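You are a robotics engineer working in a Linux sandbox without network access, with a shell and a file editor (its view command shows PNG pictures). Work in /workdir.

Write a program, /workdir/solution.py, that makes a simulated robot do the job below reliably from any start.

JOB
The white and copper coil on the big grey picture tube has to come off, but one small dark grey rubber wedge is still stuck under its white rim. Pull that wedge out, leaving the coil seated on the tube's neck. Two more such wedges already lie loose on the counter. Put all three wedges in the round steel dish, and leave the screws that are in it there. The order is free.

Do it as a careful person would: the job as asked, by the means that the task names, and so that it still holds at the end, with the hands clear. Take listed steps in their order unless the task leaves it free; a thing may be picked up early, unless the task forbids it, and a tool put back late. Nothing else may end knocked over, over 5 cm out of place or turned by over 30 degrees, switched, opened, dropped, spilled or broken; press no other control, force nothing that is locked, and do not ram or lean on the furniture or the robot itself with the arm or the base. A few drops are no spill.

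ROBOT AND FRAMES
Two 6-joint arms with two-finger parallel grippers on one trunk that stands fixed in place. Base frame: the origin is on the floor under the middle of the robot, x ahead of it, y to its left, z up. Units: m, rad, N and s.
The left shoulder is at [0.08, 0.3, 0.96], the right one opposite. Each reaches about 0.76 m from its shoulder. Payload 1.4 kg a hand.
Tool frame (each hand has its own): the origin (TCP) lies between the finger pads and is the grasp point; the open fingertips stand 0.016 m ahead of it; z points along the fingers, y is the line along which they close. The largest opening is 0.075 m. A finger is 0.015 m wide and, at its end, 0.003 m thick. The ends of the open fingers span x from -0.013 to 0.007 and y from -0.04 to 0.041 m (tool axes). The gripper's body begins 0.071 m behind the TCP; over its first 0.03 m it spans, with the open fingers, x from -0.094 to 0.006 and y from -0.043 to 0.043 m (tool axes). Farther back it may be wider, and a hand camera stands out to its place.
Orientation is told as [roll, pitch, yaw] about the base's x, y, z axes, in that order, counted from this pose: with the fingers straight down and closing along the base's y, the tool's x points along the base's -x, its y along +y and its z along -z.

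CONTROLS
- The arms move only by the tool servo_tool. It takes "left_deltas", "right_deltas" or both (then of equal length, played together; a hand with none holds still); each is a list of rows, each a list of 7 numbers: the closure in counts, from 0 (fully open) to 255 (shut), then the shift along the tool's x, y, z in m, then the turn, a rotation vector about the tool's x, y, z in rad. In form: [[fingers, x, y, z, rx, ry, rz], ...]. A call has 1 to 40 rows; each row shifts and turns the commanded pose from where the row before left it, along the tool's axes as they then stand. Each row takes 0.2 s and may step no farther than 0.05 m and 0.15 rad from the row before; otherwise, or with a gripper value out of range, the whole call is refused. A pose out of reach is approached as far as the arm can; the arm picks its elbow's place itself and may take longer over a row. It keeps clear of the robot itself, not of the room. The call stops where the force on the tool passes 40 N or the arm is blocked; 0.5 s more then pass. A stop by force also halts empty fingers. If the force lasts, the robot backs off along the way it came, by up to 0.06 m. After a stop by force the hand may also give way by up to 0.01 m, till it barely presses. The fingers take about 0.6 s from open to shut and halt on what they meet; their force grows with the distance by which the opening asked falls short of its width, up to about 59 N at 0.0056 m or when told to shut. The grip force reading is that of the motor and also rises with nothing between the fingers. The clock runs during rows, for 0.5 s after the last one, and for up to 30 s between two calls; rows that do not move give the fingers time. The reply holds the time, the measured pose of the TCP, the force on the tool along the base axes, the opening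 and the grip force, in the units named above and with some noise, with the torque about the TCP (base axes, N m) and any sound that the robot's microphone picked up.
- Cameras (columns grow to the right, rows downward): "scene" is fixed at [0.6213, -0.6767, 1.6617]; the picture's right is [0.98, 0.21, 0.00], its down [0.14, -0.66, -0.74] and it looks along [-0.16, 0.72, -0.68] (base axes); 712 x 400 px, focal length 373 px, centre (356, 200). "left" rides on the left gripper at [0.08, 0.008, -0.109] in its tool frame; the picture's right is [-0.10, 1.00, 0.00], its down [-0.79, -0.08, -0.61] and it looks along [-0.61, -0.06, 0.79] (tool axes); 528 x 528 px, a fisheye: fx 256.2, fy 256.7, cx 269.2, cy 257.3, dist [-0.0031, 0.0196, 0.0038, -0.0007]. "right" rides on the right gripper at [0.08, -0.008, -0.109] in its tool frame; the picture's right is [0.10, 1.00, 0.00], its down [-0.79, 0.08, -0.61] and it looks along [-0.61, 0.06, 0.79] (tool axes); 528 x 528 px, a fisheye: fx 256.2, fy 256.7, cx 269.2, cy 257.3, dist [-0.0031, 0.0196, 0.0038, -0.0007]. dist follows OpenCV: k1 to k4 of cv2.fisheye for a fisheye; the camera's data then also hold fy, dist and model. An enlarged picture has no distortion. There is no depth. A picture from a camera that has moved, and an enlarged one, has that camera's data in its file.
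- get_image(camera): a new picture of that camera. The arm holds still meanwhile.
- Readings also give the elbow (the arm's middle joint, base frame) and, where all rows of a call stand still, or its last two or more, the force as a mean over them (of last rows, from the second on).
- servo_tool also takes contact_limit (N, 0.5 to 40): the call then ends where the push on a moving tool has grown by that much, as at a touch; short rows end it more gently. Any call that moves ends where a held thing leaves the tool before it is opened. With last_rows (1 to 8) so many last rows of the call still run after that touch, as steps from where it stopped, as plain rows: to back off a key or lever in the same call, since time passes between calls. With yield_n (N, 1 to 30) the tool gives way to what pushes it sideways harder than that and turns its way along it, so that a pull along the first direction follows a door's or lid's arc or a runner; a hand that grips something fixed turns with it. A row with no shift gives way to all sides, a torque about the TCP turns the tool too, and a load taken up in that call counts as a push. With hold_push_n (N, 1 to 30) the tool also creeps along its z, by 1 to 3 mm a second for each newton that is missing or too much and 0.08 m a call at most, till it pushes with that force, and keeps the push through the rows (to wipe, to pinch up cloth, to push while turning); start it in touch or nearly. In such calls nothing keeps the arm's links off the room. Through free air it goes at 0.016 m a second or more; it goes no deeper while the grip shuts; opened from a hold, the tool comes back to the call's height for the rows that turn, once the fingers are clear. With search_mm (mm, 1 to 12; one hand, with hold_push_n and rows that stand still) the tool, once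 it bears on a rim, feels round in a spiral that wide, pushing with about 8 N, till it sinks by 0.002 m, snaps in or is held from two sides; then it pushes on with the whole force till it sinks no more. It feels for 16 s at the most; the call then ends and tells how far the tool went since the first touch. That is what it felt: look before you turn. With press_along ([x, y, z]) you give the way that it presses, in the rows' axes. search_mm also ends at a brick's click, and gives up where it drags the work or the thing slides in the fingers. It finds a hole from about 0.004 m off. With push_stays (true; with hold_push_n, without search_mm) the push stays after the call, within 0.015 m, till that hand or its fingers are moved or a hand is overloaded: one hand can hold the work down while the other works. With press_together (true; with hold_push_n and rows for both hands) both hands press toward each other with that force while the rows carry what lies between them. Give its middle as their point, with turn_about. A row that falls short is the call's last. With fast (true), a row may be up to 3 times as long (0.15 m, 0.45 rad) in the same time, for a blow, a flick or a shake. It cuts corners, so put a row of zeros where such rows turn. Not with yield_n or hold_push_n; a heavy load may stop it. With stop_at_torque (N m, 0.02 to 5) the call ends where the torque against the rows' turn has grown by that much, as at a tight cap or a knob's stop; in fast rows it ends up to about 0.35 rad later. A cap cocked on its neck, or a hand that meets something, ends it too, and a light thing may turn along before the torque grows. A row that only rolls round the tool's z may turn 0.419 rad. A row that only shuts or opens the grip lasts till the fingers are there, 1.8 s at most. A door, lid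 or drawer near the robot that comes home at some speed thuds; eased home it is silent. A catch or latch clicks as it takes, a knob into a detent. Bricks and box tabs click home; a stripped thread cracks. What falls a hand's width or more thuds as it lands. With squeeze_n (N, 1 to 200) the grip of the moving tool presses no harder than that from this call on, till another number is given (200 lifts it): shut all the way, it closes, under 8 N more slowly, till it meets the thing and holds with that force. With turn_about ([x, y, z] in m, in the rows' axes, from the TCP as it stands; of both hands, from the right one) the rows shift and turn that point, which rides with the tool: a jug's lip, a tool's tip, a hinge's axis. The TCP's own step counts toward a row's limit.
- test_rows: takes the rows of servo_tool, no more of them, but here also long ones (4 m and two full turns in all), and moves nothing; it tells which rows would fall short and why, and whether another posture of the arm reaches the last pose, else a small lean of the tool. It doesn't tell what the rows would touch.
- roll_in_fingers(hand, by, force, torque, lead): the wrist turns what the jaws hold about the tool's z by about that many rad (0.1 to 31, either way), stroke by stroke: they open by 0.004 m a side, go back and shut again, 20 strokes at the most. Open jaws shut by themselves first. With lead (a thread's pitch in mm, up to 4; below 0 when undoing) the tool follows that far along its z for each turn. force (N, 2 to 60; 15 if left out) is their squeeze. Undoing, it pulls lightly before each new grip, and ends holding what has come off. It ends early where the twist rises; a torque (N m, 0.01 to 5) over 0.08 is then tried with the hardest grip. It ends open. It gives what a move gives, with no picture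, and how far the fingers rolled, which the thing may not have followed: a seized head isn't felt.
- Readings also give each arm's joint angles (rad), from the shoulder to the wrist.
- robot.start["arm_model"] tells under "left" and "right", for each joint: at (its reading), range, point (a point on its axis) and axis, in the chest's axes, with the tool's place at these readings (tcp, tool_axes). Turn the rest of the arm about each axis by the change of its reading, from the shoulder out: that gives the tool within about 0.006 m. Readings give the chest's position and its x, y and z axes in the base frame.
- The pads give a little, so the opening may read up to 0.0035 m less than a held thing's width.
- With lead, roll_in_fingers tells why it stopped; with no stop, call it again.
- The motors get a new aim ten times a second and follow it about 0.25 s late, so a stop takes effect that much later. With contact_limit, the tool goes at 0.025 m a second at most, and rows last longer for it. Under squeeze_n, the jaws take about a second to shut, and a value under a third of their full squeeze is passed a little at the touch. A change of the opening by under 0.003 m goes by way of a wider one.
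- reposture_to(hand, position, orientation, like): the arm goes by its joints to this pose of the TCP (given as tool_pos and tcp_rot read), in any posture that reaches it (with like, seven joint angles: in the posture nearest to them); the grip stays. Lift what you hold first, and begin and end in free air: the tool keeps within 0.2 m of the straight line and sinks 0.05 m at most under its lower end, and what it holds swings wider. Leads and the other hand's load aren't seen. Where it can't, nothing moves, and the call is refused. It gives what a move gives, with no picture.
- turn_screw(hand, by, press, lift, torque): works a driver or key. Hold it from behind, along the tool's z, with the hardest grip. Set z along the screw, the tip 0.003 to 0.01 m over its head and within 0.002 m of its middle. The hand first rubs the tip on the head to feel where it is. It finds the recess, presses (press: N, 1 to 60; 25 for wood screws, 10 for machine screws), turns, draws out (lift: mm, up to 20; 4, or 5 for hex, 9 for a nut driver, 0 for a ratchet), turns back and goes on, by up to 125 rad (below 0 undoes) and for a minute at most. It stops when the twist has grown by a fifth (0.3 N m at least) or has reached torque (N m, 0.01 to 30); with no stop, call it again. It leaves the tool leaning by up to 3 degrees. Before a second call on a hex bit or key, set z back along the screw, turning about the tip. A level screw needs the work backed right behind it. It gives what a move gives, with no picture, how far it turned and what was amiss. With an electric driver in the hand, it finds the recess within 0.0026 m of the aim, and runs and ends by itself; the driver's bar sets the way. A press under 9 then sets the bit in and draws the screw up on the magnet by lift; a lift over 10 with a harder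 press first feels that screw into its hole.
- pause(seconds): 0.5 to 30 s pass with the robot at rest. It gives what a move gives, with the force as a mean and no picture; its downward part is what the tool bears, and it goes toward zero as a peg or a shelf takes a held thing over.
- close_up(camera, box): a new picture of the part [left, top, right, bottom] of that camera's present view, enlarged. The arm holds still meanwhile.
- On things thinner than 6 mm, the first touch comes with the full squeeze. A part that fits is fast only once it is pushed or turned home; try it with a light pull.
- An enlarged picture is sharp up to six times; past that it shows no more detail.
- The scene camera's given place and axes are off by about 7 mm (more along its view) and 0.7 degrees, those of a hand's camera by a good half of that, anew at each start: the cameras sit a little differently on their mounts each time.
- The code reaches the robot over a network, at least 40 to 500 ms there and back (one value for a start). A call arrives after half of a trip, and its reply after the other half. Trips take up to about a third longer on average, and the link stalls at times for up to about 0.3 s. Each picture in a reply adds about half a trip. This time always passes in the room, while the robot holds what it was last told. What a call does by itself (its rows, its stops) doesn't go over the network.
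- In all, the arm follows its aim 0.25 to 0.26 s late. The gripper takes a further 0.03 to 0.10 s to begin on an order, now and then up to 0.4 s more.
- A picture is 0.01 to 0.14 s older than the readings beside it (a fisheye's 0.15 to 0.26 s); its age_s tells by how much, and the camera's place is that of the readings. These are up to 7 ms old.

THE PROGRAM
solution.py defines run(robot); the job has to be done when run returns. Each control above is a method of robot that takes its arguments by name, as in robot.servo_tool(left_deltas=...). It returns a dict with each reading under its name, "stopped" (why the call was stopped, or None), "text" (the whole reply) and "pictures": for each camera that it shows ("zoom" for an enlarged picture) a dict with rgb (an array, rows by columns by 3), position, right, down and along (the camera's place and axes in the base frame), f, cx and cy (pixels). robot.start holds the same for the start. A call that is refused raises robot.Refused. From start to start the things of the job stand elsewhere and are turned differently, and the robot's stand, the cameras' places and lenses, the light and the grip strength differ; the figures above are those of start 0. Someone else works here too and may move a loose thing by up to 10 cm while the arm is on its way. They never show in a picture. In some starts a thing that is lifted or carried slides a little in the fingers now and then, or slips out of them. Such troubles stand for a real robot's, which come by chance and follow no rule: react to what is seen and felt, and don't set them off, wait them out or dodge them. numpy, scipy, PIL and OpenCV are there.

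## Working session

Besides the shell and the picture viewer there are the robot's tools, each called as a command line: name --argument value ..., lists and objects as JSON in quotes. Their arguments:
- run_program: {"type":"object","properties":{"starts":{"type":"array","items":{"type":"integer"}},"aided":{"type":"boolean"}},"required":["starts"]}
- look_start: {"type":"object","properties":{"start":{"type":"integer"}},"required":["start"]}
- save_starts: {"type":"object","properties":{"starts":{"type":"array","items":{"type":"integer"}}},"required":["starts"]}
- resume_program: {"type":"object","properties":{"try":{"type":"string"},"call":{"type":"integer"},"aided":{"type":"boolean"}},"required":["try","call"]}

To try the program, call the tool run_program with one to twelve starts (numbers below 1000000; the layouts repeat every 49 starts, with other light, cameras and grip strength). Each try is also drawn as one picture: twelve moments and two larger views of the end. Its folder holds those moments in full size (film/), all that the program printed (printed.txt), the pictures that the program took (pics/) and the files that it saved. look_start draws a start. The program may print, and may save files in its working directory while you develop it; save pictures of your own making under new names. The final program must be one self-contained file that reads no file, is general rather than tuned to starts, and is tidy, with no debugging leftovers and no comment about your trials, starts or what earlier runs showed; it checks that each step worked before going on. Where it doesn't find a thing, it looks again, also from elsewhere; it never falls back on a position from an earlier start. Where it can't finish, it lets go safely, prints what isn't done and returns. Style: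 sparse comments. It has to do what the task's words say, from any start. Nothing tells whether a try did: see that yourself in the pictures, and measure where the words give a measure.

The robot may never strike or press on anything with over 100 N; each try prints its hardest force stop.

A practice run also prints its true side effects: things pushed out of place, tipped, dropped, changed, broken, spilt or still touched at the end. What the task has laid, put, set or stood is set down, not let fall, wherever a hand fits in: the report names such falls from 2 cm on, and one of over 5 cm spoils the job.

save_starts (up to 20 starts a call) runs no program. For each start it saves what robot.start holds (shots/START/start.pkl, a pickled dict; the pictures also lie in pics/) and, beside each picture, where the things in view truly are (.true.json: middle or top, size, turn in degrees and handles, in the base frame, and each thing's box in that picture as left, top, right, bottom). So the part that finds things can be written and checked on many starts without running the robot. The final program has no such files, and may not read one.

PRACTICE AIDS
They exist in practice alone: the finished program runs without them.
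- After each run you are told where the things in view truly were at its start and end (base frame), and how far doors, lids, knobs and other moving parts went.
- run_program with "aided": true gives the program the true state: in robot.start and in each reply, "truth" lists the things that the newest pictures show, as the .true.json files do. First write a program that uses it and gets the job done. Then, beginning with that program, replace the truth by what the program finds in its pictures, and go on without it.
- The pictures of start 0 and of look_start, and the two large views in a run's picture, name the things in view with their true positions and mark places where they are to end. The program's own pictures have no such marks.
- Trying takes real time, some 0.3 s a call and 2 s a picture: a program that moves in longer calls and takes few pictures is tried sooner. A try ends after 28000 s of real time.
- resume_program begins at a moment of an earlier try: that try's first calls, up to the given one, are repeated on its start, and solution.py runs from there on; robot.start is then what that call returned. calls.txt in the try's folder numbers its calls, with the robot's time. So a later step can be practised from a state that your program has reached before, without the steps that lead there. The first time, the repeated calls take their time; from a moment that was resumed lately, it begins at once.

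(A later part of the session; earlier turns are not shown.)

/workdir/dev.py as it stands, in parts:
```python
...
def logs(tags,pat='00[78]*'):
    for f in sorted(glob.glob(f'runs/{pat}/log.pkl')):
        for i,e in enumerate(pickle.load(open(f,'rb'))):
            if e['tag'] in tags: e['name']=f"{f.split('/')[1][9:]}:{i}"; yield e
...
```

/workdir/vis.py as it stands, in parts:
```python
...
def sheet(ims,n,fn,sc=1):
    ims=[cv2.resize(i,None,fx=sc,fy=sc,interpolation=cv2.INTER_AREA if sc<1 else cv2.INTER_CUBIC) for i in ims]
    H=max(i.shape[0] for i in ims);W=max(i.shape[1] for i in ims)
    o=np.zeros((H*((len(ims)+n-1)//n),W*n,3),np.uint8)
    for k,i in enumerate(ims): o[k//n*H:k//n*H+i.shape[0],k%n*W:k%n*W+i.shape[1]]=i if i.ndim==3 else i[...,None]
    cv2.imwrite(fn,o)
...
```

View /workdir/v/a.png

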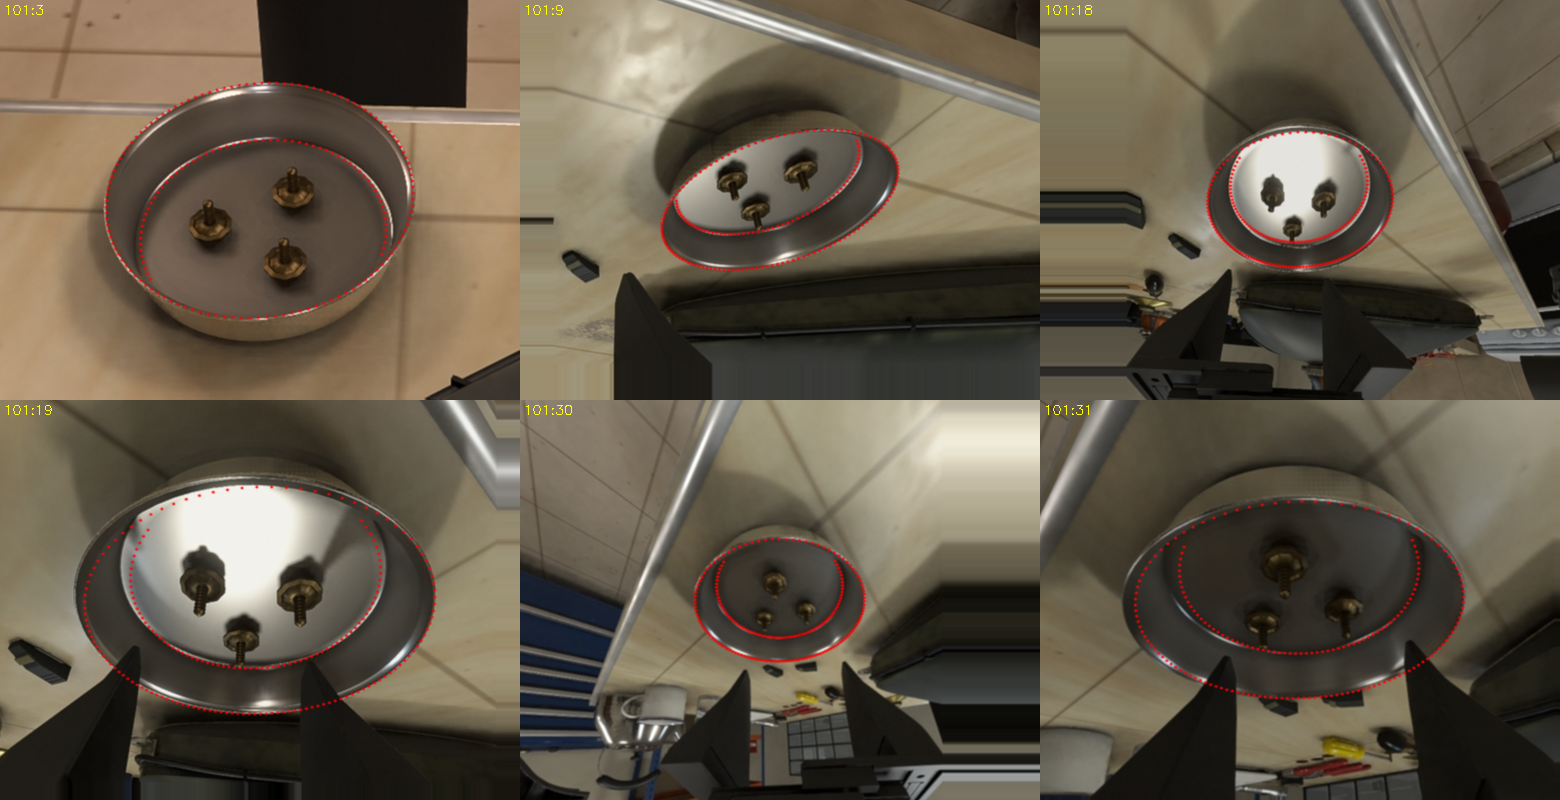

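```bash
cd /workdir && ls -la && ls src && cat mk.sh && cat src/a_geom.py src/b_shapes.py src/c_view.py
```

```text
total 136
drwxr-xr-x  8 agent agent  4096 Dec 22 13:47 .
drwxr-xr-x 22 root  root   4096 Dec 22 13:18 ..
-rw-r--r--  1 agent agent  2426 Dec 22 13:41 ba0.py
-rw-r--r--  1 agent agent  4367 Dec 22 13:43 base.py
-rw-r--r--  1 agent agent  2095 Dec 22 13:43 body.py
-rw-r--r--  1 agent agent   538 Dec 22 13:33 cat.py
-rw-r--r--  1 agent agent   346 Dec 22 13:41 crop.py
-rw-r--r--  1 agent agent  1153 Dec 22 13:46 dev.py
-rw-r--r--  1 agent agent  4832 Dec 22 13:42 fit0.py
-rw-r--r--  1 agent agent  1235 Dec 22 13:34 kin.py
-rw-r--r--  1 agent agent  2402 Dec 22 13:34 kin2.py
-rw-r--r--  1 agent agent 11762 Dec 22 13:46 main.py
-rw-r--r--  1 agent agent    36 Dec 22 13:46 mk.sh
-rw-r--r--  1 agent agent   398 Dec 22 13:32 mont.py
drwxr-xr-x  2 agent agent  4096 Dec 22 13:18 pics
drwxr-xr-x 17 agent agent  4096 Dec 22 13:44 runs
drwxr-xr-x 62 agent agent  4096 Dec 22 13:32 shots
-rw-r--r--  1 agent agent   392 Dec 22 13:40 show.py
-rw-r--r--  1 agent agent   459 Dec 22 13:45 show2.py
-rw-r--r--  1 agent agent  6462 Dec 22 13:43 solution.py
drwxr-xr-x  2 agent agent  4096 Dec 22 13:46 src
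drwxr-xr-x  3 agent agent  4096 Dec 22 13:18 start0
-rw-r--r--  1 agent agent   922 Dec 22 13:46 t1.py
-rw-r--r--  1 agent agent  2639 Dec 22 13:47 t2.py
-rw-r--r--  1 agent agent   717 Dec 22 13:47 t3.py
-rw-r--r--  1 agent agent   652 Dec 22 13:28 tab.py
-rw-r--r--  1 agent agent   550 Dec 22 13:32 tab2.py
drwxr-xr-x  2 agent agent  4096 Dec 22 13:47 v
-rw-r--r--  1 agent agent  1971 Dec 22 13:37 vis.py
a_geom.py
b_shapes.py
c_view.py
cd /workdir; cat src/*.py > main.py
"""Pull the rubber wedge from under the coil and put all three wedges in the steel dish."""
from dataclasses import dataclass
from functools import cached_property
from itertools import product

import cv2
import numpy as np
from scipy.optimize import least_squares
from scipy.spatial import ConvexHull
from scipy.spatial.transform import Rotation

MM = 1e-3
DEG = np.pi / 180
X, Y, Z = np.eye(3)
DOWN = np.diag([-1.0, 1.0, -1.0])
COUNTER = 0.9


class Trouble(Exception):
    """A step did not work."""


# ---------------------------------------------------------------- geometry

def turn(vector):
    return cv2.Rodrigues(np.asarray(vector, float))[0]


def rotvec(R):
    return Rotation.from_matrix(R).as_rotvec()


def norm(v):
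    return np.linalg.norm(v, axis=-1)


def unit(v):
    return v / (np.linalg.norm(v, axis=-1, keepdims=True) + 1e-12)


def flat(v):
    return v * [1, 1, 0]


def bearing(v):
    return np.arctan2(v[1], v[0])


def ring(radius, z, n=48):
    a = np.linspace(0, 2 * np.pi, n, endpoint=False)
    return np.c_[radius * np.cos(a), radius * np.sin(a), np.full(n, z)]


def mirrored(points_mm):
    """The points, then their mirror images in y, in metres."""
    P = np.array(points_mm, float) * MM
    return np.vstack([P, P * [1, -1, 1]])


def hidden(planes, P, eye, margin):
    """Which points the convex solid, grown by margin, hides from the eye."""
    rate = (eye - P) @ planes[:, :3].T
    at = (margin - P @ planes[:, :3].T - planes[:, 3]) / np.where(rate == 0, 1e-12, rate)
    enter = np.where(rate < 0, at, 0).max(1)
    leave = np.where(rate >= 0, at, 1).min(1)
    return enter < leave


# ---------------------------------------------------------------- the things' shapes

class Shape:
    """Points along the edges of a thing, in its own frame."""

    def __init__(self, edges, step, solids=(), opening=None):
        rows = []
        for a, b, weight in edges:
            n = max(1, round(norm(b - a) / step))
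            rows += [np.r_[a + (b - a) * (i + 0.5) / n, unit(b - a), weight] for i in range(n)]
        rows = np.array(rows)
        self.points, self.tangents, self.weights = rows[:, :3], rows[:, 3:6], rows[:, 6]
        self.step, self.opening = step, opening
        self.solids = [ConvexHull(s).equations for s in solids]

    def visible(self, eye):
        seen = np.ones(len(self.points), bool)
        for planes in self.solids:
            seen &= ~hidden(planes, self.points, eye, -0.25 * MM)
        if self.opening:
            radius, z = self.opening
            P = self.points
            crossing = P + (eye - P) * ((z - P[:, 2]) / (eye[2] - P[:, 2]))[:, None]
            seen &= (norm(crossing[:, :2]) < radius - 3 * MM) | (P[:, 2] > z - MM)
        return seen


def loop_edges(points, weight):
    return [(a, b, weight) for a, b in zip(points, np.roll(points, -1, 0))]


def prism_edges(corners, weight):
    one, other = np.split(corners, 2)
    across = [(a, b, weight) for a, b in zip(one, other)]
    return loop_edges(one, weight) + loop_edges(other, weight) + across


# A wedge's x points to its thick end; its origin is the middle of its underside.
WEDGE_BODY = mirrored([(21, 9.2, 0), (21, 9.2, 13), (-3, 8.8, 11.6), (-20.8, 6.7, 4.8), (-21, 6.7, 0), (-3, 8.8, 0)])
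WEDGE_BAND = mirrored([(-7.6, 8.4, 10), (-8.2, 8.2, 11.6), (-13.4, 8.2, 9.7), (-13.4, 8.4, 7.9)])
WEDGE_PAD = mirrored([(13, 9.7, 0.1), (13, 9.5, 1.5), (-11, 9.1, 1.5), (-11, 9.3, 0.1)])
WEDGE_RIBS = mirrored([(17.5, 8, 13.3), (13.5, 8, 13.1), (9.5, 8, 12.9)])


def wedge_shape(covered=-1.0, WEDGE_BODY=WEDGE_BODY, WEDGE_BAND=WEDGE_BAND, WEDGE_PAD=WEDGE_PAD, WEDGE_RIBS=WEDGE_RIBS):
    """The wedge, without the part of its nose whose x is under covered."""
    ribs = [(a, b, 0.5) for a, b in zip(*np.split(WEDGE_RIBS, 2))]
    edges = prism_edges(WEDGE_BODY, 1) + prism_edges(WEDGE_BAND, 0.4) + prism_edges(WEDGE_PAD, 0.4) + ribs
    shape = Shape(edges, 1.3 * MM, (WEDGE_BODY, WEDGE_BAND, WEDGE_PAD))
    shape.weights[shape.points[:, 0] < covered] = 0
    return shape


WEDGE = wedge_shape()
STUCK_WEDGE = wedge_shape(covered=-9 * MM)
STUCK_SLOPE = 17 * DEG

RIM_RADIUS, RIM_HEIGHT = 0.0735, 0.042
FLOOR_RADIUS, FLOOR_HEIGHT = 0.06, 0.014
DISH = Shape(loop_edges(ring(RIM_RADIUS, RIM_HEIGHT, 120), 1) + loop_edges(ring(FLOOR_RADIUS, FLOOR_HEIGHT, 100), 0.3),
             3.8 * MM, opening=(RIM_RADIUS, RIM_HEIGHT))


# ---------------------------------------------------------------- pictures

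@dataclass
class Fit:
    """Where a shape lies, and how well the picture bears that out."""
    R: np.ndarray
    t: np.ndarray
    score: float = 0.0

    def place(self, P):
        return P @ self.R.T + self.t


class View:
    """An undistorted picture with the place of its camera."""

    def __init__(self, picture, eye=None, axes=None, blockers=()):
        self.rgb = np.asarray(picture["rgb"], np.float32)
        self.size = np.array(self.rgb.shape[1::-1])
        self.f = picture["f"]
        self.middle = np.array([picture["cx"], picture["cy"]]) - 0.5
        self.eye = np.array(picture["position"]) if eye is None else eye
        self.axes = camera_axes(picture) if axes is None else axes
        self.blockers = [ConvexHull(b).equations for b in blockers]

    @cached_property
    def smooth(self):
        return cv2.GaussianBlur(self.rgb, (0, 0), 0.9)

    def depth(self, P):
        return (P - self.eye) @ self.axes[:, 2]

    def project(self, P):
        C = (P - self.eye) @ self.axes
        return self.middle + self.f * C[..., :2] / np.maximum(C[..., 2:], 1e-4)

    def ray(self, uv):
        d = (np.asarray(uv) - self.middle) / self.f
        return d @ self.axes[:, :2].T + self.axes[:, 2]

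    def on_plane(self, uv, z):
        d = self.ray(uv)
        return self.eye + d * (z - self.eye[2]) / np.minimum(d[..., 2:], -1e-4)

    def shows(self, P):
        uv = self.project(P)
        seen = ((uv > 2) & (uv < self.size - 3)).all(-1)
        for planes in self.blockers:
            seen &= ~hidden(planes, P, self.eye, MM)
        return seen

    def outline(self, shape, R, t):
        """The shape's edge points that face the camera: in space, in the picture, their normals and weights."""
        keep = shape.visible((self.eye - t) @ R) & (shape.weights > 0)
        P = shape.points[keep] @ R.T + t
        uv = self.project(P)
        along = self.project(P + shape.step * shape.tangents[keep] @ R.T) - uv
        foreshortening = np.minimum(1, norm(along) * self.depth(P) / (self.f * shape.step))
        return P, uv, unit(along[:, ::-1] * [1, -1]), shape.weights[keep] * foreshortening

    def edge_directions(self, scale, faint):
        """Each pixel's edge direction as a doubled angle, about 1 long where the edge is clear."""
        small = cv2.resize(self.rgb, None, fx=scale, fy=scale, interpolation=cv2.INTER_AREA)
        tone = np.log(cv2.GaussianBlur(small, (0, 0), 0.6) + 20)
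        gx, gy = (cv2.Sobel(tone, cv2.CV_32F, *d, scale=0.25) for d in ((1, 0), (0, 1)))
        xx, yy, xy = (gx * gx).mean(2), (gy * gy).mean(2), (gx * gy).mean(2)
        field = np.dstack([xx - yy, 2 * xy]) / (xx + yy + faint * np.sqrt(xx + yy) + 1e-9)[..., None]
        return cv2.GaussianBlur(field, (0, 0), 0.8)

    def nearest_edges(self, uv, normals, reach, width):
        """Offset along each normal to the likeliest edge, and that edge's contrast."""
        s = np.arange(-reach - 1.5, reach + 1.6, 0.5)
        line = uv[:, None] + s[:, None] * normals[:, None]
        side = (normals[:, ::-1] * [1, -1])[:, None] * width
        profile = sum(sample(self.smooth, line + k * side) for k in (-0.5, -0.17, 0.17, 0.5)) / 4
        jump = norm(profile[:, 4:] - profile[:, :-4]) / np.sqrt(3)
        before, peak, after = jump[:, :-2], jump[:, 1:-1], jump[:, 2:]
        contrast = ((peak >= before) & (peak > after)) * peak / (profile[:, 3:-3].mean(2) + 20)
        s = s[3:-3]
        best = (contrast / (contrast + 0.15) * np.exp(-0.5 * (s / reach) ** 2)).argmax(1)
        at = np.arange(len(uv)), best
        nudge = 0.25 * (before[at] - after[at]) / np.minimum(before[at] - 2 * peak[at] + after[at], -1e-6)
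        return s[best] + np.clip(nudge, -0.5, 0.5), contrast[at]


def camera_axes(picture):
    return np.array([picture["right"], picture["down"], picture["along"]]).T


def sample(image, uv):
    return cv2.remap(image, uv.astype(np.float32), None, cv2.INTER_LINEAR, borderMode=cv2.BORDER_REPLICATE)


def slide(view, shape, guesses, spread, faint):
    """Slide each guess across the picture, by up to spread metres, to where its edges agree best."""
    pixels = view.f / np.median([view.depth(g.t) for g in guesses])
    scale = min(1.0, 1.8 / (shape.step * pixels))
    reach = int(spread * pixels * scale) + 2
    field = view.edge_directions(scale, faint)
    border = 40
    field = cv2.copyMakeBorder(field, *[border] * 4, cv2.BORDER_CONSTANT)
    found = []
    for guess in guesses:
        _, uv, normals, weights = view.outline(shape, guess.R, guess.t)
        cells = np.round((uv + 0.5) * scale - 0.5).astype(int) + border
        corner, extent = cells.min(0), np.ptp(cells, axis=0) + 1
        low, high = np.maximum(corner - reach, 0), np.minimum(corner + extent + reach, field.shape[1::-1])
        if (high - low < extent).any():
            continue
        nx, ny = normals.T
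        stamp = np.zeros((*extent[::-1], 2), np.float32)
        np.add.at(stamp, tuple((cells - corner).T[::-1]), weights[:, None] * np.c_[nx * nx - ny * ny, 2 * nx * ny])
        agreement = cv2.matchTemplate(field[low[1]:high[1], low[0]:high[0]], stamp, cv2.TM_CCORR)
        _, best, _, at = cv2.minMaxLoc(agreement)
        shift = (low + at - corner) / scale
        t = view.eye + view.ray(view.project(guess.t) + shift) * view.depth(guess.t)
        found.append(Fit(guess.R, t, best / weights.sum()))
    return sorted(found, key=lambda fit: -fit.score)


def refine(view, shape, start, slack, faint):
    """Pull the shape onto the picture's edges; slack is how far it may turn about x, y and z."""
    R, t = start.R, start.t
    step = shape.step * view.f / view.depth(t)
    stiffness = 1 / np.r_[slack, 0.03, 0.03, 0.03] ** 2
    for reach in np.maximum(step * np.array([1.3, 1, 0.7, 0.5, 0.35, 0.3]), 1.5):
        P, uv, normals, weights = view.outline(shape, R, t)
        offset, contrast = view.nearest_edges(uv, normals, reach, step)
        shown = weights * view.shows(P)
        clear = shown * contrast / (contrast + faint)
        slant = ((uv - view.middle) * normals).sum(1) / view.f
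        pull = np.c_[normals, -slant] @ view.axes.T * (view.f / view.depth(P))[:, None]
        J = np.c_[np.cross(P - t, pull), pull]
        strain = np.r_[rotvec(R @ start.R.T), t - start.t]
        change = np.zeros(6)
        for _ in range(3):
            trust = clear / (1 + ((offset - J @ change) / (0.4 * reach)) ** 2) / reach ** 2
            change = np.linalg.solve((J.T * trust) @ J + np.diag(stiffness), (J.T * trust) @ offset - stiffness * strain)
        R, t = turn(change[:3]) @ R, t + change[3:]
    on_edge = np.exp(-0.5 * ((offset - J @ change) / (0.7 * reach)) ** 2)
    return Fit(R, t, (clear * on_edge).sum() / max(shown.sum(), 0.6 * weights.sum()))


def match(view, shape, place, turns, spread, slack, ranges=(0.94, 1, 1.06), faint=0.05, tries=5):
    """The best fit of the shape near a place, over the given turns and relative distances."""
    if view.depth(place) < 0.03:
        return Fit(turns[0], place)
    guesses = [Fit(R, view.eye + (place - view.eye) * k) for R in turns for k in ranges]
    fits = [refine(view, shape, g, slack, faint) for g in slide(view, shape, guesses, spread, faint)[:tries]]
    return max(fits, key=lambda fit: fit.score, default=Fit(turns[0], place))
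```

```bash
cd /workdir && cat kin2.py base.py body.py dev.py vis.py cat.py t1.py t3.py
```

```text
import numpy as np,pickle,json
from scipy.spatial.transform import Rotation as Rot
DOWN=np.diag([-1.,1,-1])
def Rx(a): c,s=np.cos(a),np.sin(a); return np.array([[1,0,0],[0,c,-s],[0,s,c]])
def Ry(a): c,s=np.cos(a),np.sin(a); return np.array([[c,0,s],[0,1,0],[-s,0,c]])
def Rz(a): c,s=np.cos(a),np.sin(a); return np.array([[c,-s,0],[s,c,0],[0,0,1]])
LO=np.array([-2.58309,-1.53589,.03491,-1.53589,.03491,-2.05949]);HI=np.array([3.01942,2.05949,3.05433,1.53589,3.10669,2.05949])
L1=.264;L2=np.hypot(.245,.06);OFF=np.arctan2(.06,.245)
def ik(side,p,R):
    sg=1 if side=='right' else -1
    W=p-.1662*R[:,2]-.044*R[:,0]-np.array([.06,-.3*sg,.96])
    a=np.arctan2(W[1],W[0]); M=Rz(-a)@R; z=M[:,2]
    yaw=np.arcsin(np.clip(z[1],-1,1)); pitch=np.arctan2(-z[2],z[0])
    N=(Ry(pitch)@Rz(yaw)).T@M
    roll=np.arctan2(N[2,1],N[1,1])
    r=np.hypot(W[0],W[1])-.02-.074*np.cos(pitch); h=W[2]+.074*np.sin(pitch)
    d=np.hypot(r,h)
    if d>L1+L2: return None,d
    e=np.arccos((d*d-L1*L1-L2*L2)/(2*L1*L2))
    q2=np.arctan2(r,h)-np.arctan2(L2*np.sin(e),L1+L2*np.cos(e)); q3=e+OFF
    q4=pitch-q2-(q3-np.pi/2)
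    return np.array([sg*a,q2,q3,q4,np.pi/2-sg*yaw,sg*roll]),d
if __name__=='__main__':
    import kin
    st=pickle.load(open('shots/0/start.pkl','rb'))
    for side in('left','right'):
        a=kin.Arm(st,side); q=np.array([.3,.5,1.4,.6,1.1,.7]); print(ik(side,*a.fk(q)))
    for i in range(49):
        T=json.load(open(f'shots/{i}/pics/000_scene.true.json'))['things']
        for w in [t for t in T if t['name']=='rubber wedge']:
            p=np.array(w['centre']); out=[]
            if w['tilt'] and i not in(0,2,4,22,31): continue
            for side in ('right','left'):
              for k in range(4):
                best=None
                for b in sorted(range(-45,46,5),key=abs):
                    for th in sorted(range(-75,76,3),key=abs):
                        R=Rz(np.radians(w['yaw']+90*k))@Rx(np.radians(b))@Ry(np.radians(th))@DOWN
                        if (R@[.08,0,-.109])[2]+p[2]<.93 or (R@[-.094,0,-.071])[2]+p[2]-.043*abs(R[2,1])<.915: continue
                        q,d=ik(side,p,R)
                        if q is None or d>.505 or (q<LO+.08).any() or (q>HI-.08).any(): continue
                        best=(b,th);break
                    if best:break
                if best: out.append(f"{side[0]}{'WL'[k%2]}{best}")
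            print(i,p[:2],w['yaw'],*out)
import numpy as np,pickle,time
from scipy.spatial.transform import Rotation as Rot
np.set_printoptions(precision=4,suppress=True,linewidth=200)
DOWN=np.diag([-1.,1,-1])
def Rx(a): c,s=np.cos(a),np.sin(a); return np.array([[1,0,0],[0,c,-s],[0,s,c]])
def Ry(a): c,s=np.cos(a),np.sin(a); return np.array([[c,0,s],[0,1,0],[-s,0,c]])
def Rz(a): c,s=np.cos(a),np.sin(a); return np.array([[c,-s,0],[s,c,0],[0,0,1]])
def ori(yaw,tilt,lean=0): return Rz(np.radians(yaw))@Rx(np.radians(lean))@Ry(-np.radians(tilt))@DOWN
LO=np.array([-2.58309,-1.53589,.03491,-1.53589,.03491,-2.05949]);HI=np.array([3.01942,2.05949,3.05433,1.53589,3.10669,2.05949])
L1=.264;L2=np.hypot(.245,.06);OFF=np.arctan2(.06,.245)
def ik(side,p,R):
    sg=1 if side=='right' else -1
    W=p-.1662*R[:,2]-.044*R[:,0]-np.array([.06,-.3*sg,.96])
    a=np.arctan2(W[1],W[0]); M=Rz(-a)@R; z=M[:,2]
    yaw=np.arcsin(np.clip(z[1],-1,1)); pitch=np.arctan2(-z[2],z[0])
    N=(Ry(pitch)@Rz(yaw)).T@M
    roll=np.arctan2(N[2,1],N[1,1])
    r=np.hypot(W[0],W[1])-.02-.074*np.cos(pitch); h=W[2]+.074*np.sin(pitch)
    d=np.hypot(r,h)
    if d>L1+L2: return None,d
    e=np.arccos((d*d-L1*L1-L2*L2)/(2*L1*L2))
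    q2=np.arctan2(r,h)-np.arctan2(L2*np.sin(e),L1+L2*np.cos(e)); q3=e+OFF
    q4=pitch-q2-(q3-np.pi/2)
    return np.array([sg*a,q2,q3,q4,np.pi/2-sg*yaw,sg*roll]),d
def camR(p): return np.array([p['right'],p['down'],p['along']]).T
def projc(p,X):
    X=np.atleast_2d(X)
    if p.get('model')=='fisheye':
        r=np.hypot(X[:,0],X[:,1])+1e-12;t=np.arctan2(r,X[:,2]);k=p['dist']
        td=t*(1+k[0]*t**2+k[1]*t**4+k[2]*t**6+k[3]*t**8)
        return np.c_[p['cx']+p['f']*td*X[:,0]/r,p['cy']+p['fy']*td*X[:,1]/r]
    return np.c_[p['cx']+p['f']*X[:,0]/X[:,2],p['cy']+p['f']*X[:,1]/X[:,2]]
def proj(p,P): return projc(p,(np.atleast_2d(P)-p['position'])@camR(p))
LOG=[];MOV=[]
class Hand:
    def __init__(s,robot,side):
        s.robot=robot;s.side=side;s.take(robot.start);s.cp=s.p.copy();s.cR=s.R.copy();s.g=0
    def take(s,r):
        s.r=r;s.p=np.array(r[s.side+'_tool_pos']);s.R=Rot.from_euler('xyz',r[s.side+'_tcp_rot']).as_matrix()@DOWN
    def move(s,p=None,R=None,g=None,step=.03,turn=.12,still=0,**kw):
        p=s.cp if p is None else np.array(p,float);R=s.cR if R is None else R
        if g is not None:s.g=g
        q,d=ik(s.side,p,R)
        if q is None or d>.513 or (q<LO).any() or (q>HI).any(): print('UNREACH',p,d,q);return None
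        w=Rot.from_matrix(s.cR.T@R).as_rotvec()
        n=int(max(1,np.ceil(np.linalg.norm(p-s.cp)/step),np.ceil(np.linalg.norm(w)/turn)))
        rows=[];Rk=s.cR
        for k in range(n):
            rows.append([s.g,*map(float,Rk.T@(p-s.cp)/n),*map(float,w/n)]);Rk=Rk@Rot.from_rotvec(w/n).as_matrix()
        rows+=[[s.g,0,0,0,0,0,0]]*still
        r=s.robot.servo_tool(**{s.side+'_deltas':rows},**kw);s.take(r);s.cp=p;s.cR=R
        if VERB: print(s.side,'t',r['t'],'cmd',p,'err mm',((s.p-p)*1e3).round(1),'deg',np.degrees(Rot.from_matrix(s.R@R.T).as_rotvec()).round(1),'F',r[s.side+'_ft_force'],'gap',r[s.side+'_finger_gap'],r[s.side+'_gripper_force'],r['stopped'],list(r['pictures']))
        MOV.append((s.side,q,np.array(r[s.side+'_joint angles'])[[0,1,3,4,5,6]],ik(s.side,s.p,s.R)[0]))
        return r
    def cam(s):
        p=dict(s.robot.start['pictures'][s.side]);st=s.robot.start
        R0=Rot.from_euler('xyz',st[s.side+'_tcp_rot']).as_matrix()@DOWN;M=s.R@R0.T
        p['position']=s.p+M@(p['position']-st[s.side+'_tool_pos'])
        for k in('right','down','along'):p[k]=M@p[k]
        return p
    def reach(s,p,yaw,tilt,roll=0,**kw):
        for t in range(tilt,85,2):
            R=ori(yaw,t)@Rz(np.radians(roll));q,d=ik(s.side,np.array(p),R)
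            if q is not None and d<.505: return s.move(p,R,**kw)
    def zoom(s,tag,P,h=65):
        pic=s.cam();u,v=np.clip(proj(pic,P)[0],h,527-h);return s.snap(tag,[int(u-h),int(v-h),int(u+h),int(v+h)])
    def snap(s,tag='',box=None,cam=None):
        cam=cam or s.side
        r=s.robot.get_image(camera=cam) if box is None else s.robot.close_up(camera=cam,box=box)
        LOG.append(dict(tag=tag,side=s.side,cam=cam,pic=list(r['pictures'].values())[0],truth=r.get('truth'),p=s.p,R=s.R,q=s.r[s.side+'_joint angles'],gap=s.r[s.side+'_finger_gap'],text=r['text']))
        return LOG[-1]['pic']
def dump(): pickle.dump(LOG,open('log.pkl','wb'));pickle.dump(MOV,open('mov.pkl','wb'))
VERB=0
def run(robot):
    T=robot.start['truth'];f=lambda n:[t for t in (LOG[-1]['truth'] if LOG else T) if t['name']==n]
    h=Hand(robot,'right');l=Hand(robot,'left')
    sc=robot.start['pictures']['scene'];pickle.dump(robot.start,open('start.pkl','wb'))
    D=np.array(f('steel parts dish')[0]['centre']);K=np.array([t for t in f('rubber wedge') if t['tilt']][0]['centre'])
    W=[t for t in f('rubber wedge') if not t['tilt']]
    for t in f('rubber wedge')+f('steel parts dish'):
        k=34 if t['name'][0]=='r' else 55
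        u,v=proj(sc,t['centre'])[0];u=np.clip(u,k,711-k);v=np.clip(v,k,399-k)
        h.snap('s'+t['name'][0],[int(u-k),int(v-k),int(u+k),int(v+k)],'scene')
    for a in(h,l):a.snap('g0',[170,150,370,350])
    h.move(h.cp+[0,0,.11],ori(0,10));h.move((.42,-.22,1.12),ori(12,30))
    h.snap('fish');h.snap('wide',[44,20,484,460]);h.snap('g0',[170,150,370,350]);h.zoom('d',D,90)
    for w in W:
        for roll,tilt,back in [(0,30,.07),(-45,30,.05),(-95,30,.05),(0,35,.035)]:
            w=min([t for t in f('rubber wedge') if not t['tilt'] and t['size']==w['size']]+[w],key=lambda t:0)
            c=np.array(w['centre']);az=np.degrees(np.arctan2(c[1]+.3,c[0]-.06))
            R=ori(az,tilt)@Rz(np.radians(roll))
            if h.reach(c+R@np.array([.3,0,-1])*back+[0,0,.03],az,tilt,roll): h.zoom('w',c,60)
        h.move((.5,-.22,1.08),ori(10,30))
    az=np.degrees(np.arctan2(D[1]+.3,D[0]-.06))
    for tilt,z in((20,.09),(20,.05)):
        if h.reach(D+[0,0,z],az,tilt): h.zoom('d',D,140)
    h.move((.42,-.22,1.12),ori(12,30));h.move((.35,-.3,1.03),ori(0,10))
    l.move(l.cp+[0,0,.11],ori(0,10));l.move((.38,.25,1.2),ori(-5,42));l.snap('fish');l.snap('wide',[64,60,464,460])
    c=K
    for dx,dy,dz,yaw,tilt in [(-.16,-.03,.12,13,45),(-.07,-.015,.07,13,48),(-.03,-.007,.035,13,48),(-.06,.04,.06,-25,48)]:
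        if l.reach(c+[dx,dy,dz],yaw,tilt): l.zoom('k',c,60);l.snap('kf')
    az=np.degrees(np.arctan2(D[1]-.3,D[0]-.06))
    l.reach(D+[0,.1,.2],az,50)
    for tilt,z in((30,.09),(30,.05)):
        if l.reach(D+[-.01,.01,z],az,tilt): l.zoom('d',D,140)
    dump()
import pickle,glob,time,sys
from main import *
import main
from vis import sheet
np.set_printoptions(precision=4,suppress=True,linewidth=200)
def logs(tags,pat='00[78]*'):
    for f in sorted(glob.glob(f'runs/{pat}/log.pkl')):
        for i,e in enumerate(pickle.load(open(f,'rb'))):
            if e['tag'] in tags: e['name']=f"{f.split('/')[1][9:]}:{i}"; yield e
def things(e,n): return [t for t in e['truth'] if t['name']==n]
def true_wedge(w):
    R=turn(Z*w['yaw']*DEG)@turn(Y*w['tilt']*DEG); return Fit(R,np.array(w['centre'])-R[:,2]*.0067 if w['tilt'] else np.array([*w['centre'][:2],.9]))
def draw(v,shape,fit,size=None,txt='',gam=1,im=None):
    if im is None: im=(255*(v.rgb[...,::-1]/255)**gam).astype(np.uint8).copy()
    uv=v.outline(shape,fit.R,fit.t)[1]
    for u in uv:
        if abs(u).max()<1e4: cv2.circle(im,tuple(np.round(u*16).astype(int)),12,(0,0,255),-1,cv2.LINE_AA,4)
    if size: im=cv2.getRectSubPix(im,size,tuple(((uv.max(0)+uv.min(0))/2).round()))
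    cv2.putText(im,txt,(3,14),0,.45,(0,255,255),1)
    return im
def hand_error(e,fit,true):
    E=true.R@fit.R.T
    return rotvec(E)/DEG,(true.t+E@(e['p']-fit.t)-e['p'])/MM
import numpy as np,cv2,pickle
from kin2 import *
np.set_printoptions(precision=4,suppress=True,linewidth=200)
def camR(p): return np.array([p['right'],p['down'],p['along']]).T
def projc(p,X):
    X=np.atleast_2d(X)
    if p.get('model')=='fisheye':
        r=np.hypot(X[:,0],X[:,1])+1e-12;t=np.arctan2(r,X[:,2]);k=p['dist']
        td=t*(1+k[0]*t**2+k[1]*t**4+k[2]*t**6+k[3]*t**8)
        return np.c_[p['cx']+p['f']*td*X[:,0]/r,p['cy']+p['fy']*td*X[:,1]/r]
    return np.c_[p['cx']+p['f']*X[:,0]/X[:,2],p['cy']+p['f']*X[:,1]/X[:,2]]
def proj(p,P): return projc(p,(np.atleast_2d(P)-p['position'])@camR(p))
def line(im,uv,c,closed=False): cv2.polylines(im,[np.round(np.clip(uv,-3000,3000)*16).astype(np.int32)],closed,c,1,cv2.LINE_AA,4)
def overlay(p,T):
    im=p['rgb'][...,::-1].copy()
    a=np.linspace(0,2*np.pi,60)
    for t in T:
        c=np.array(t['centre'])
        if t['name']=='steel parts dish':
            line(im,proj(p,np.c_[c[0]+.074*np.cos(a),c[1]+.074*np.sin(a),a*0+.942]),(0,255,0))
        if t['name']=='tube screw': line(im,proj(p,[c-[0,0,.011],c+[0,0,.011]]),(0,0,255))
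        if t['name']=='rubber wedge':
            R=Rz(np.radians(t['yaw']))@Ry(np.radians(t['tilt']))
            for z in(-1,1): line(im,proj(p,c+(np.array([[1,1,z],[1,-1,z],[-1,-1,z],[-1,1,z]])*t['size']/2)@R.T),(255,0,255),True)
    return im
def sheet(ims,n,fn,sc=1):
    ims=[cv2.resize(i,None,fx=sc,fy=sc,interpolation=cv2.INTER_AREA if sc<1 else cv2.INTER_CUBIC) for i in ims]
    H=max(i.shape[0] for i in ims);W=max(i.shape[1] for i in ims)
    o=np.zeros((H*((len(ims)+n-1)//n),W*n,3),np.uint8)
    for k,i in enumerate(ims): o[k//n*H:k//n*H+i.shape[0],k%n*W:k%n*W+i.shape[1]]=i if i.ndim==3 else i[...,None]
    cv2.imwrite(fn,o)
if __name__=='__main__':
    L=pickle.load(open('runs/006_start0/log.pkl','rb'))
    T=L[0]['truth']
    ims=[overlay(e['pic'],T) for e in L if e['tag']=='v']
    sheet([ims[i][:340] for i in(0,1,2,3,4,6,7,8,9,12,14,17)],3,'v/a.png')
import sys,cv2,numpy as np,os
out=sys.argv[1]; n=int(sys.argv[2]); sc=float(sys.argv[3]); fs=sys.argv[4:]
ims=[cv2.imread(f) for f in fs]
ims=[cv2.resize(i,None,fx=sc,fy=sc,interpolation=cv2.INTER_AREA if sc<1 else cv2.INTER_CUBIC) for i in ims]
H=max(i.shape[0] for i in ims);W=max(i.shape[1] for i in ims)
o=np.zeros((H*((len(ims)+n-1)//n),W*n,3),np.uint8)
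for k,i in enumerate(ims):
    cv2.putText(i,os.path.basename(fs[k])[:-4],(3,14),0,0.45,(0,255,255),1)
    o[k//n*H:k//n*H+i.shape[0],k%n*W:k%n*W+i.shape[1]]=i
cv2.imwrite(out,o)
from dev import *
out=[];ims=[]
for e in logs(('w','sr')):
    v=View(e['pic'])
    w=min(things(e,'rubber wedge'),key=lambda t:norm(v.project(np.array(t['centre']))-v.size/2))
    tr=true_wedge(w)
    if w['tilt'] or norm(v.project(tr.t)-v.size/2)>120: continue
    t0=time.time()
    fit=match(v,WEDGE,tr.t,[turn(Z*a*DEG) for a in range(0,360,10)],.03,np.array([3,3,10])*DEG if e['tag']=='w' else np.array([.7,.7,10])*DEG,ranges=(.94,1,1.06) if e['tag']=='w' else (1,))
    r,dp=hand_error(e,fit,tr)
    out.append((e['name'],e['tag'],w['size'][2],fit.R,fit.t,fit.score,tr.R,tr.t,norm(r)))
    if norm(r)>7 or fit.score<.5: print(e['name'],e['tag'],w['size'][2],round(fit.score,2),r.round(1),dp.round(1),round(time.time()-t0,2));ims.append(draw(v,WEDGE,fit,(300,240),e['name']))
pickle.dump(out,open('v/wfits.pkl','wb'));print(len(out),np.percentile([o[5] for o in out],[0,10,50,90]))
if ims:sheet(ims[:20],5,'v/a.png')
from dev import *
ims=[]
for e in logs(('d','ss')):
    v=View(e['pic']);D=np.array(things(e,'steel parts dish')[0]['centre']);D[2]=.9
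    hand=e['tag']=='d'
    turns=[turn(np.array([a,b,0])*DEG) for a in(-3,0,3) for b in(-3,0,3)] if hand else [np.eye(3)]
    fit=match(v,DISH,D,turns,.06,np.array([3,3,.01] if hand else [.7,.7,.01])*DEG,ranges=(.92,.96,1,1.04,1.08) if hand else (1,))
    r,dp=hand_error(e,fit,Fit(np.eye(3),D))
    print(e['name'],e['tag'],e['side'][0],round(fit.score,2),r[:2].round(1),dp.round(0) if hand else '',round((norm(fit.t-v.eye)-norm(D-v.eye))*1e3),end=' | ' )
    if len(ims)<6 and e['name'][:3] in('101','118'): ims.append(draw(v,DISH,fit,(520,400),e['name']))
sheet(ims,3,'v/a.png')
```

View /workdir/start0/pics/000_scene.png

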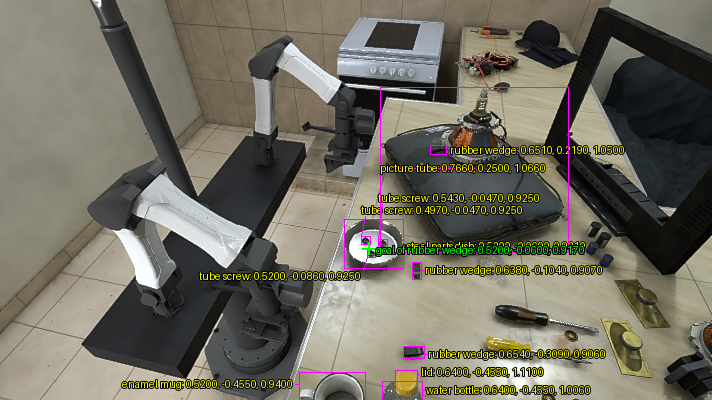

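```bash
cd /workdir && cat > s1.py <<'E'
from dev import *
ims=[]
for e in logs(('k','d','wide','g0'),'008_start120'):
    im=e['pic']['rgb'][...,::-1].copy(); cv2.putText(im,e['name']+e['tag']+e['side'],(3,18),0,.6,(0,255,255),1); ims.append(im)
print(len(ims)); sheet(ims,5,'v/a.png',.7)
E
python3 s1.py
```

```text
14
```

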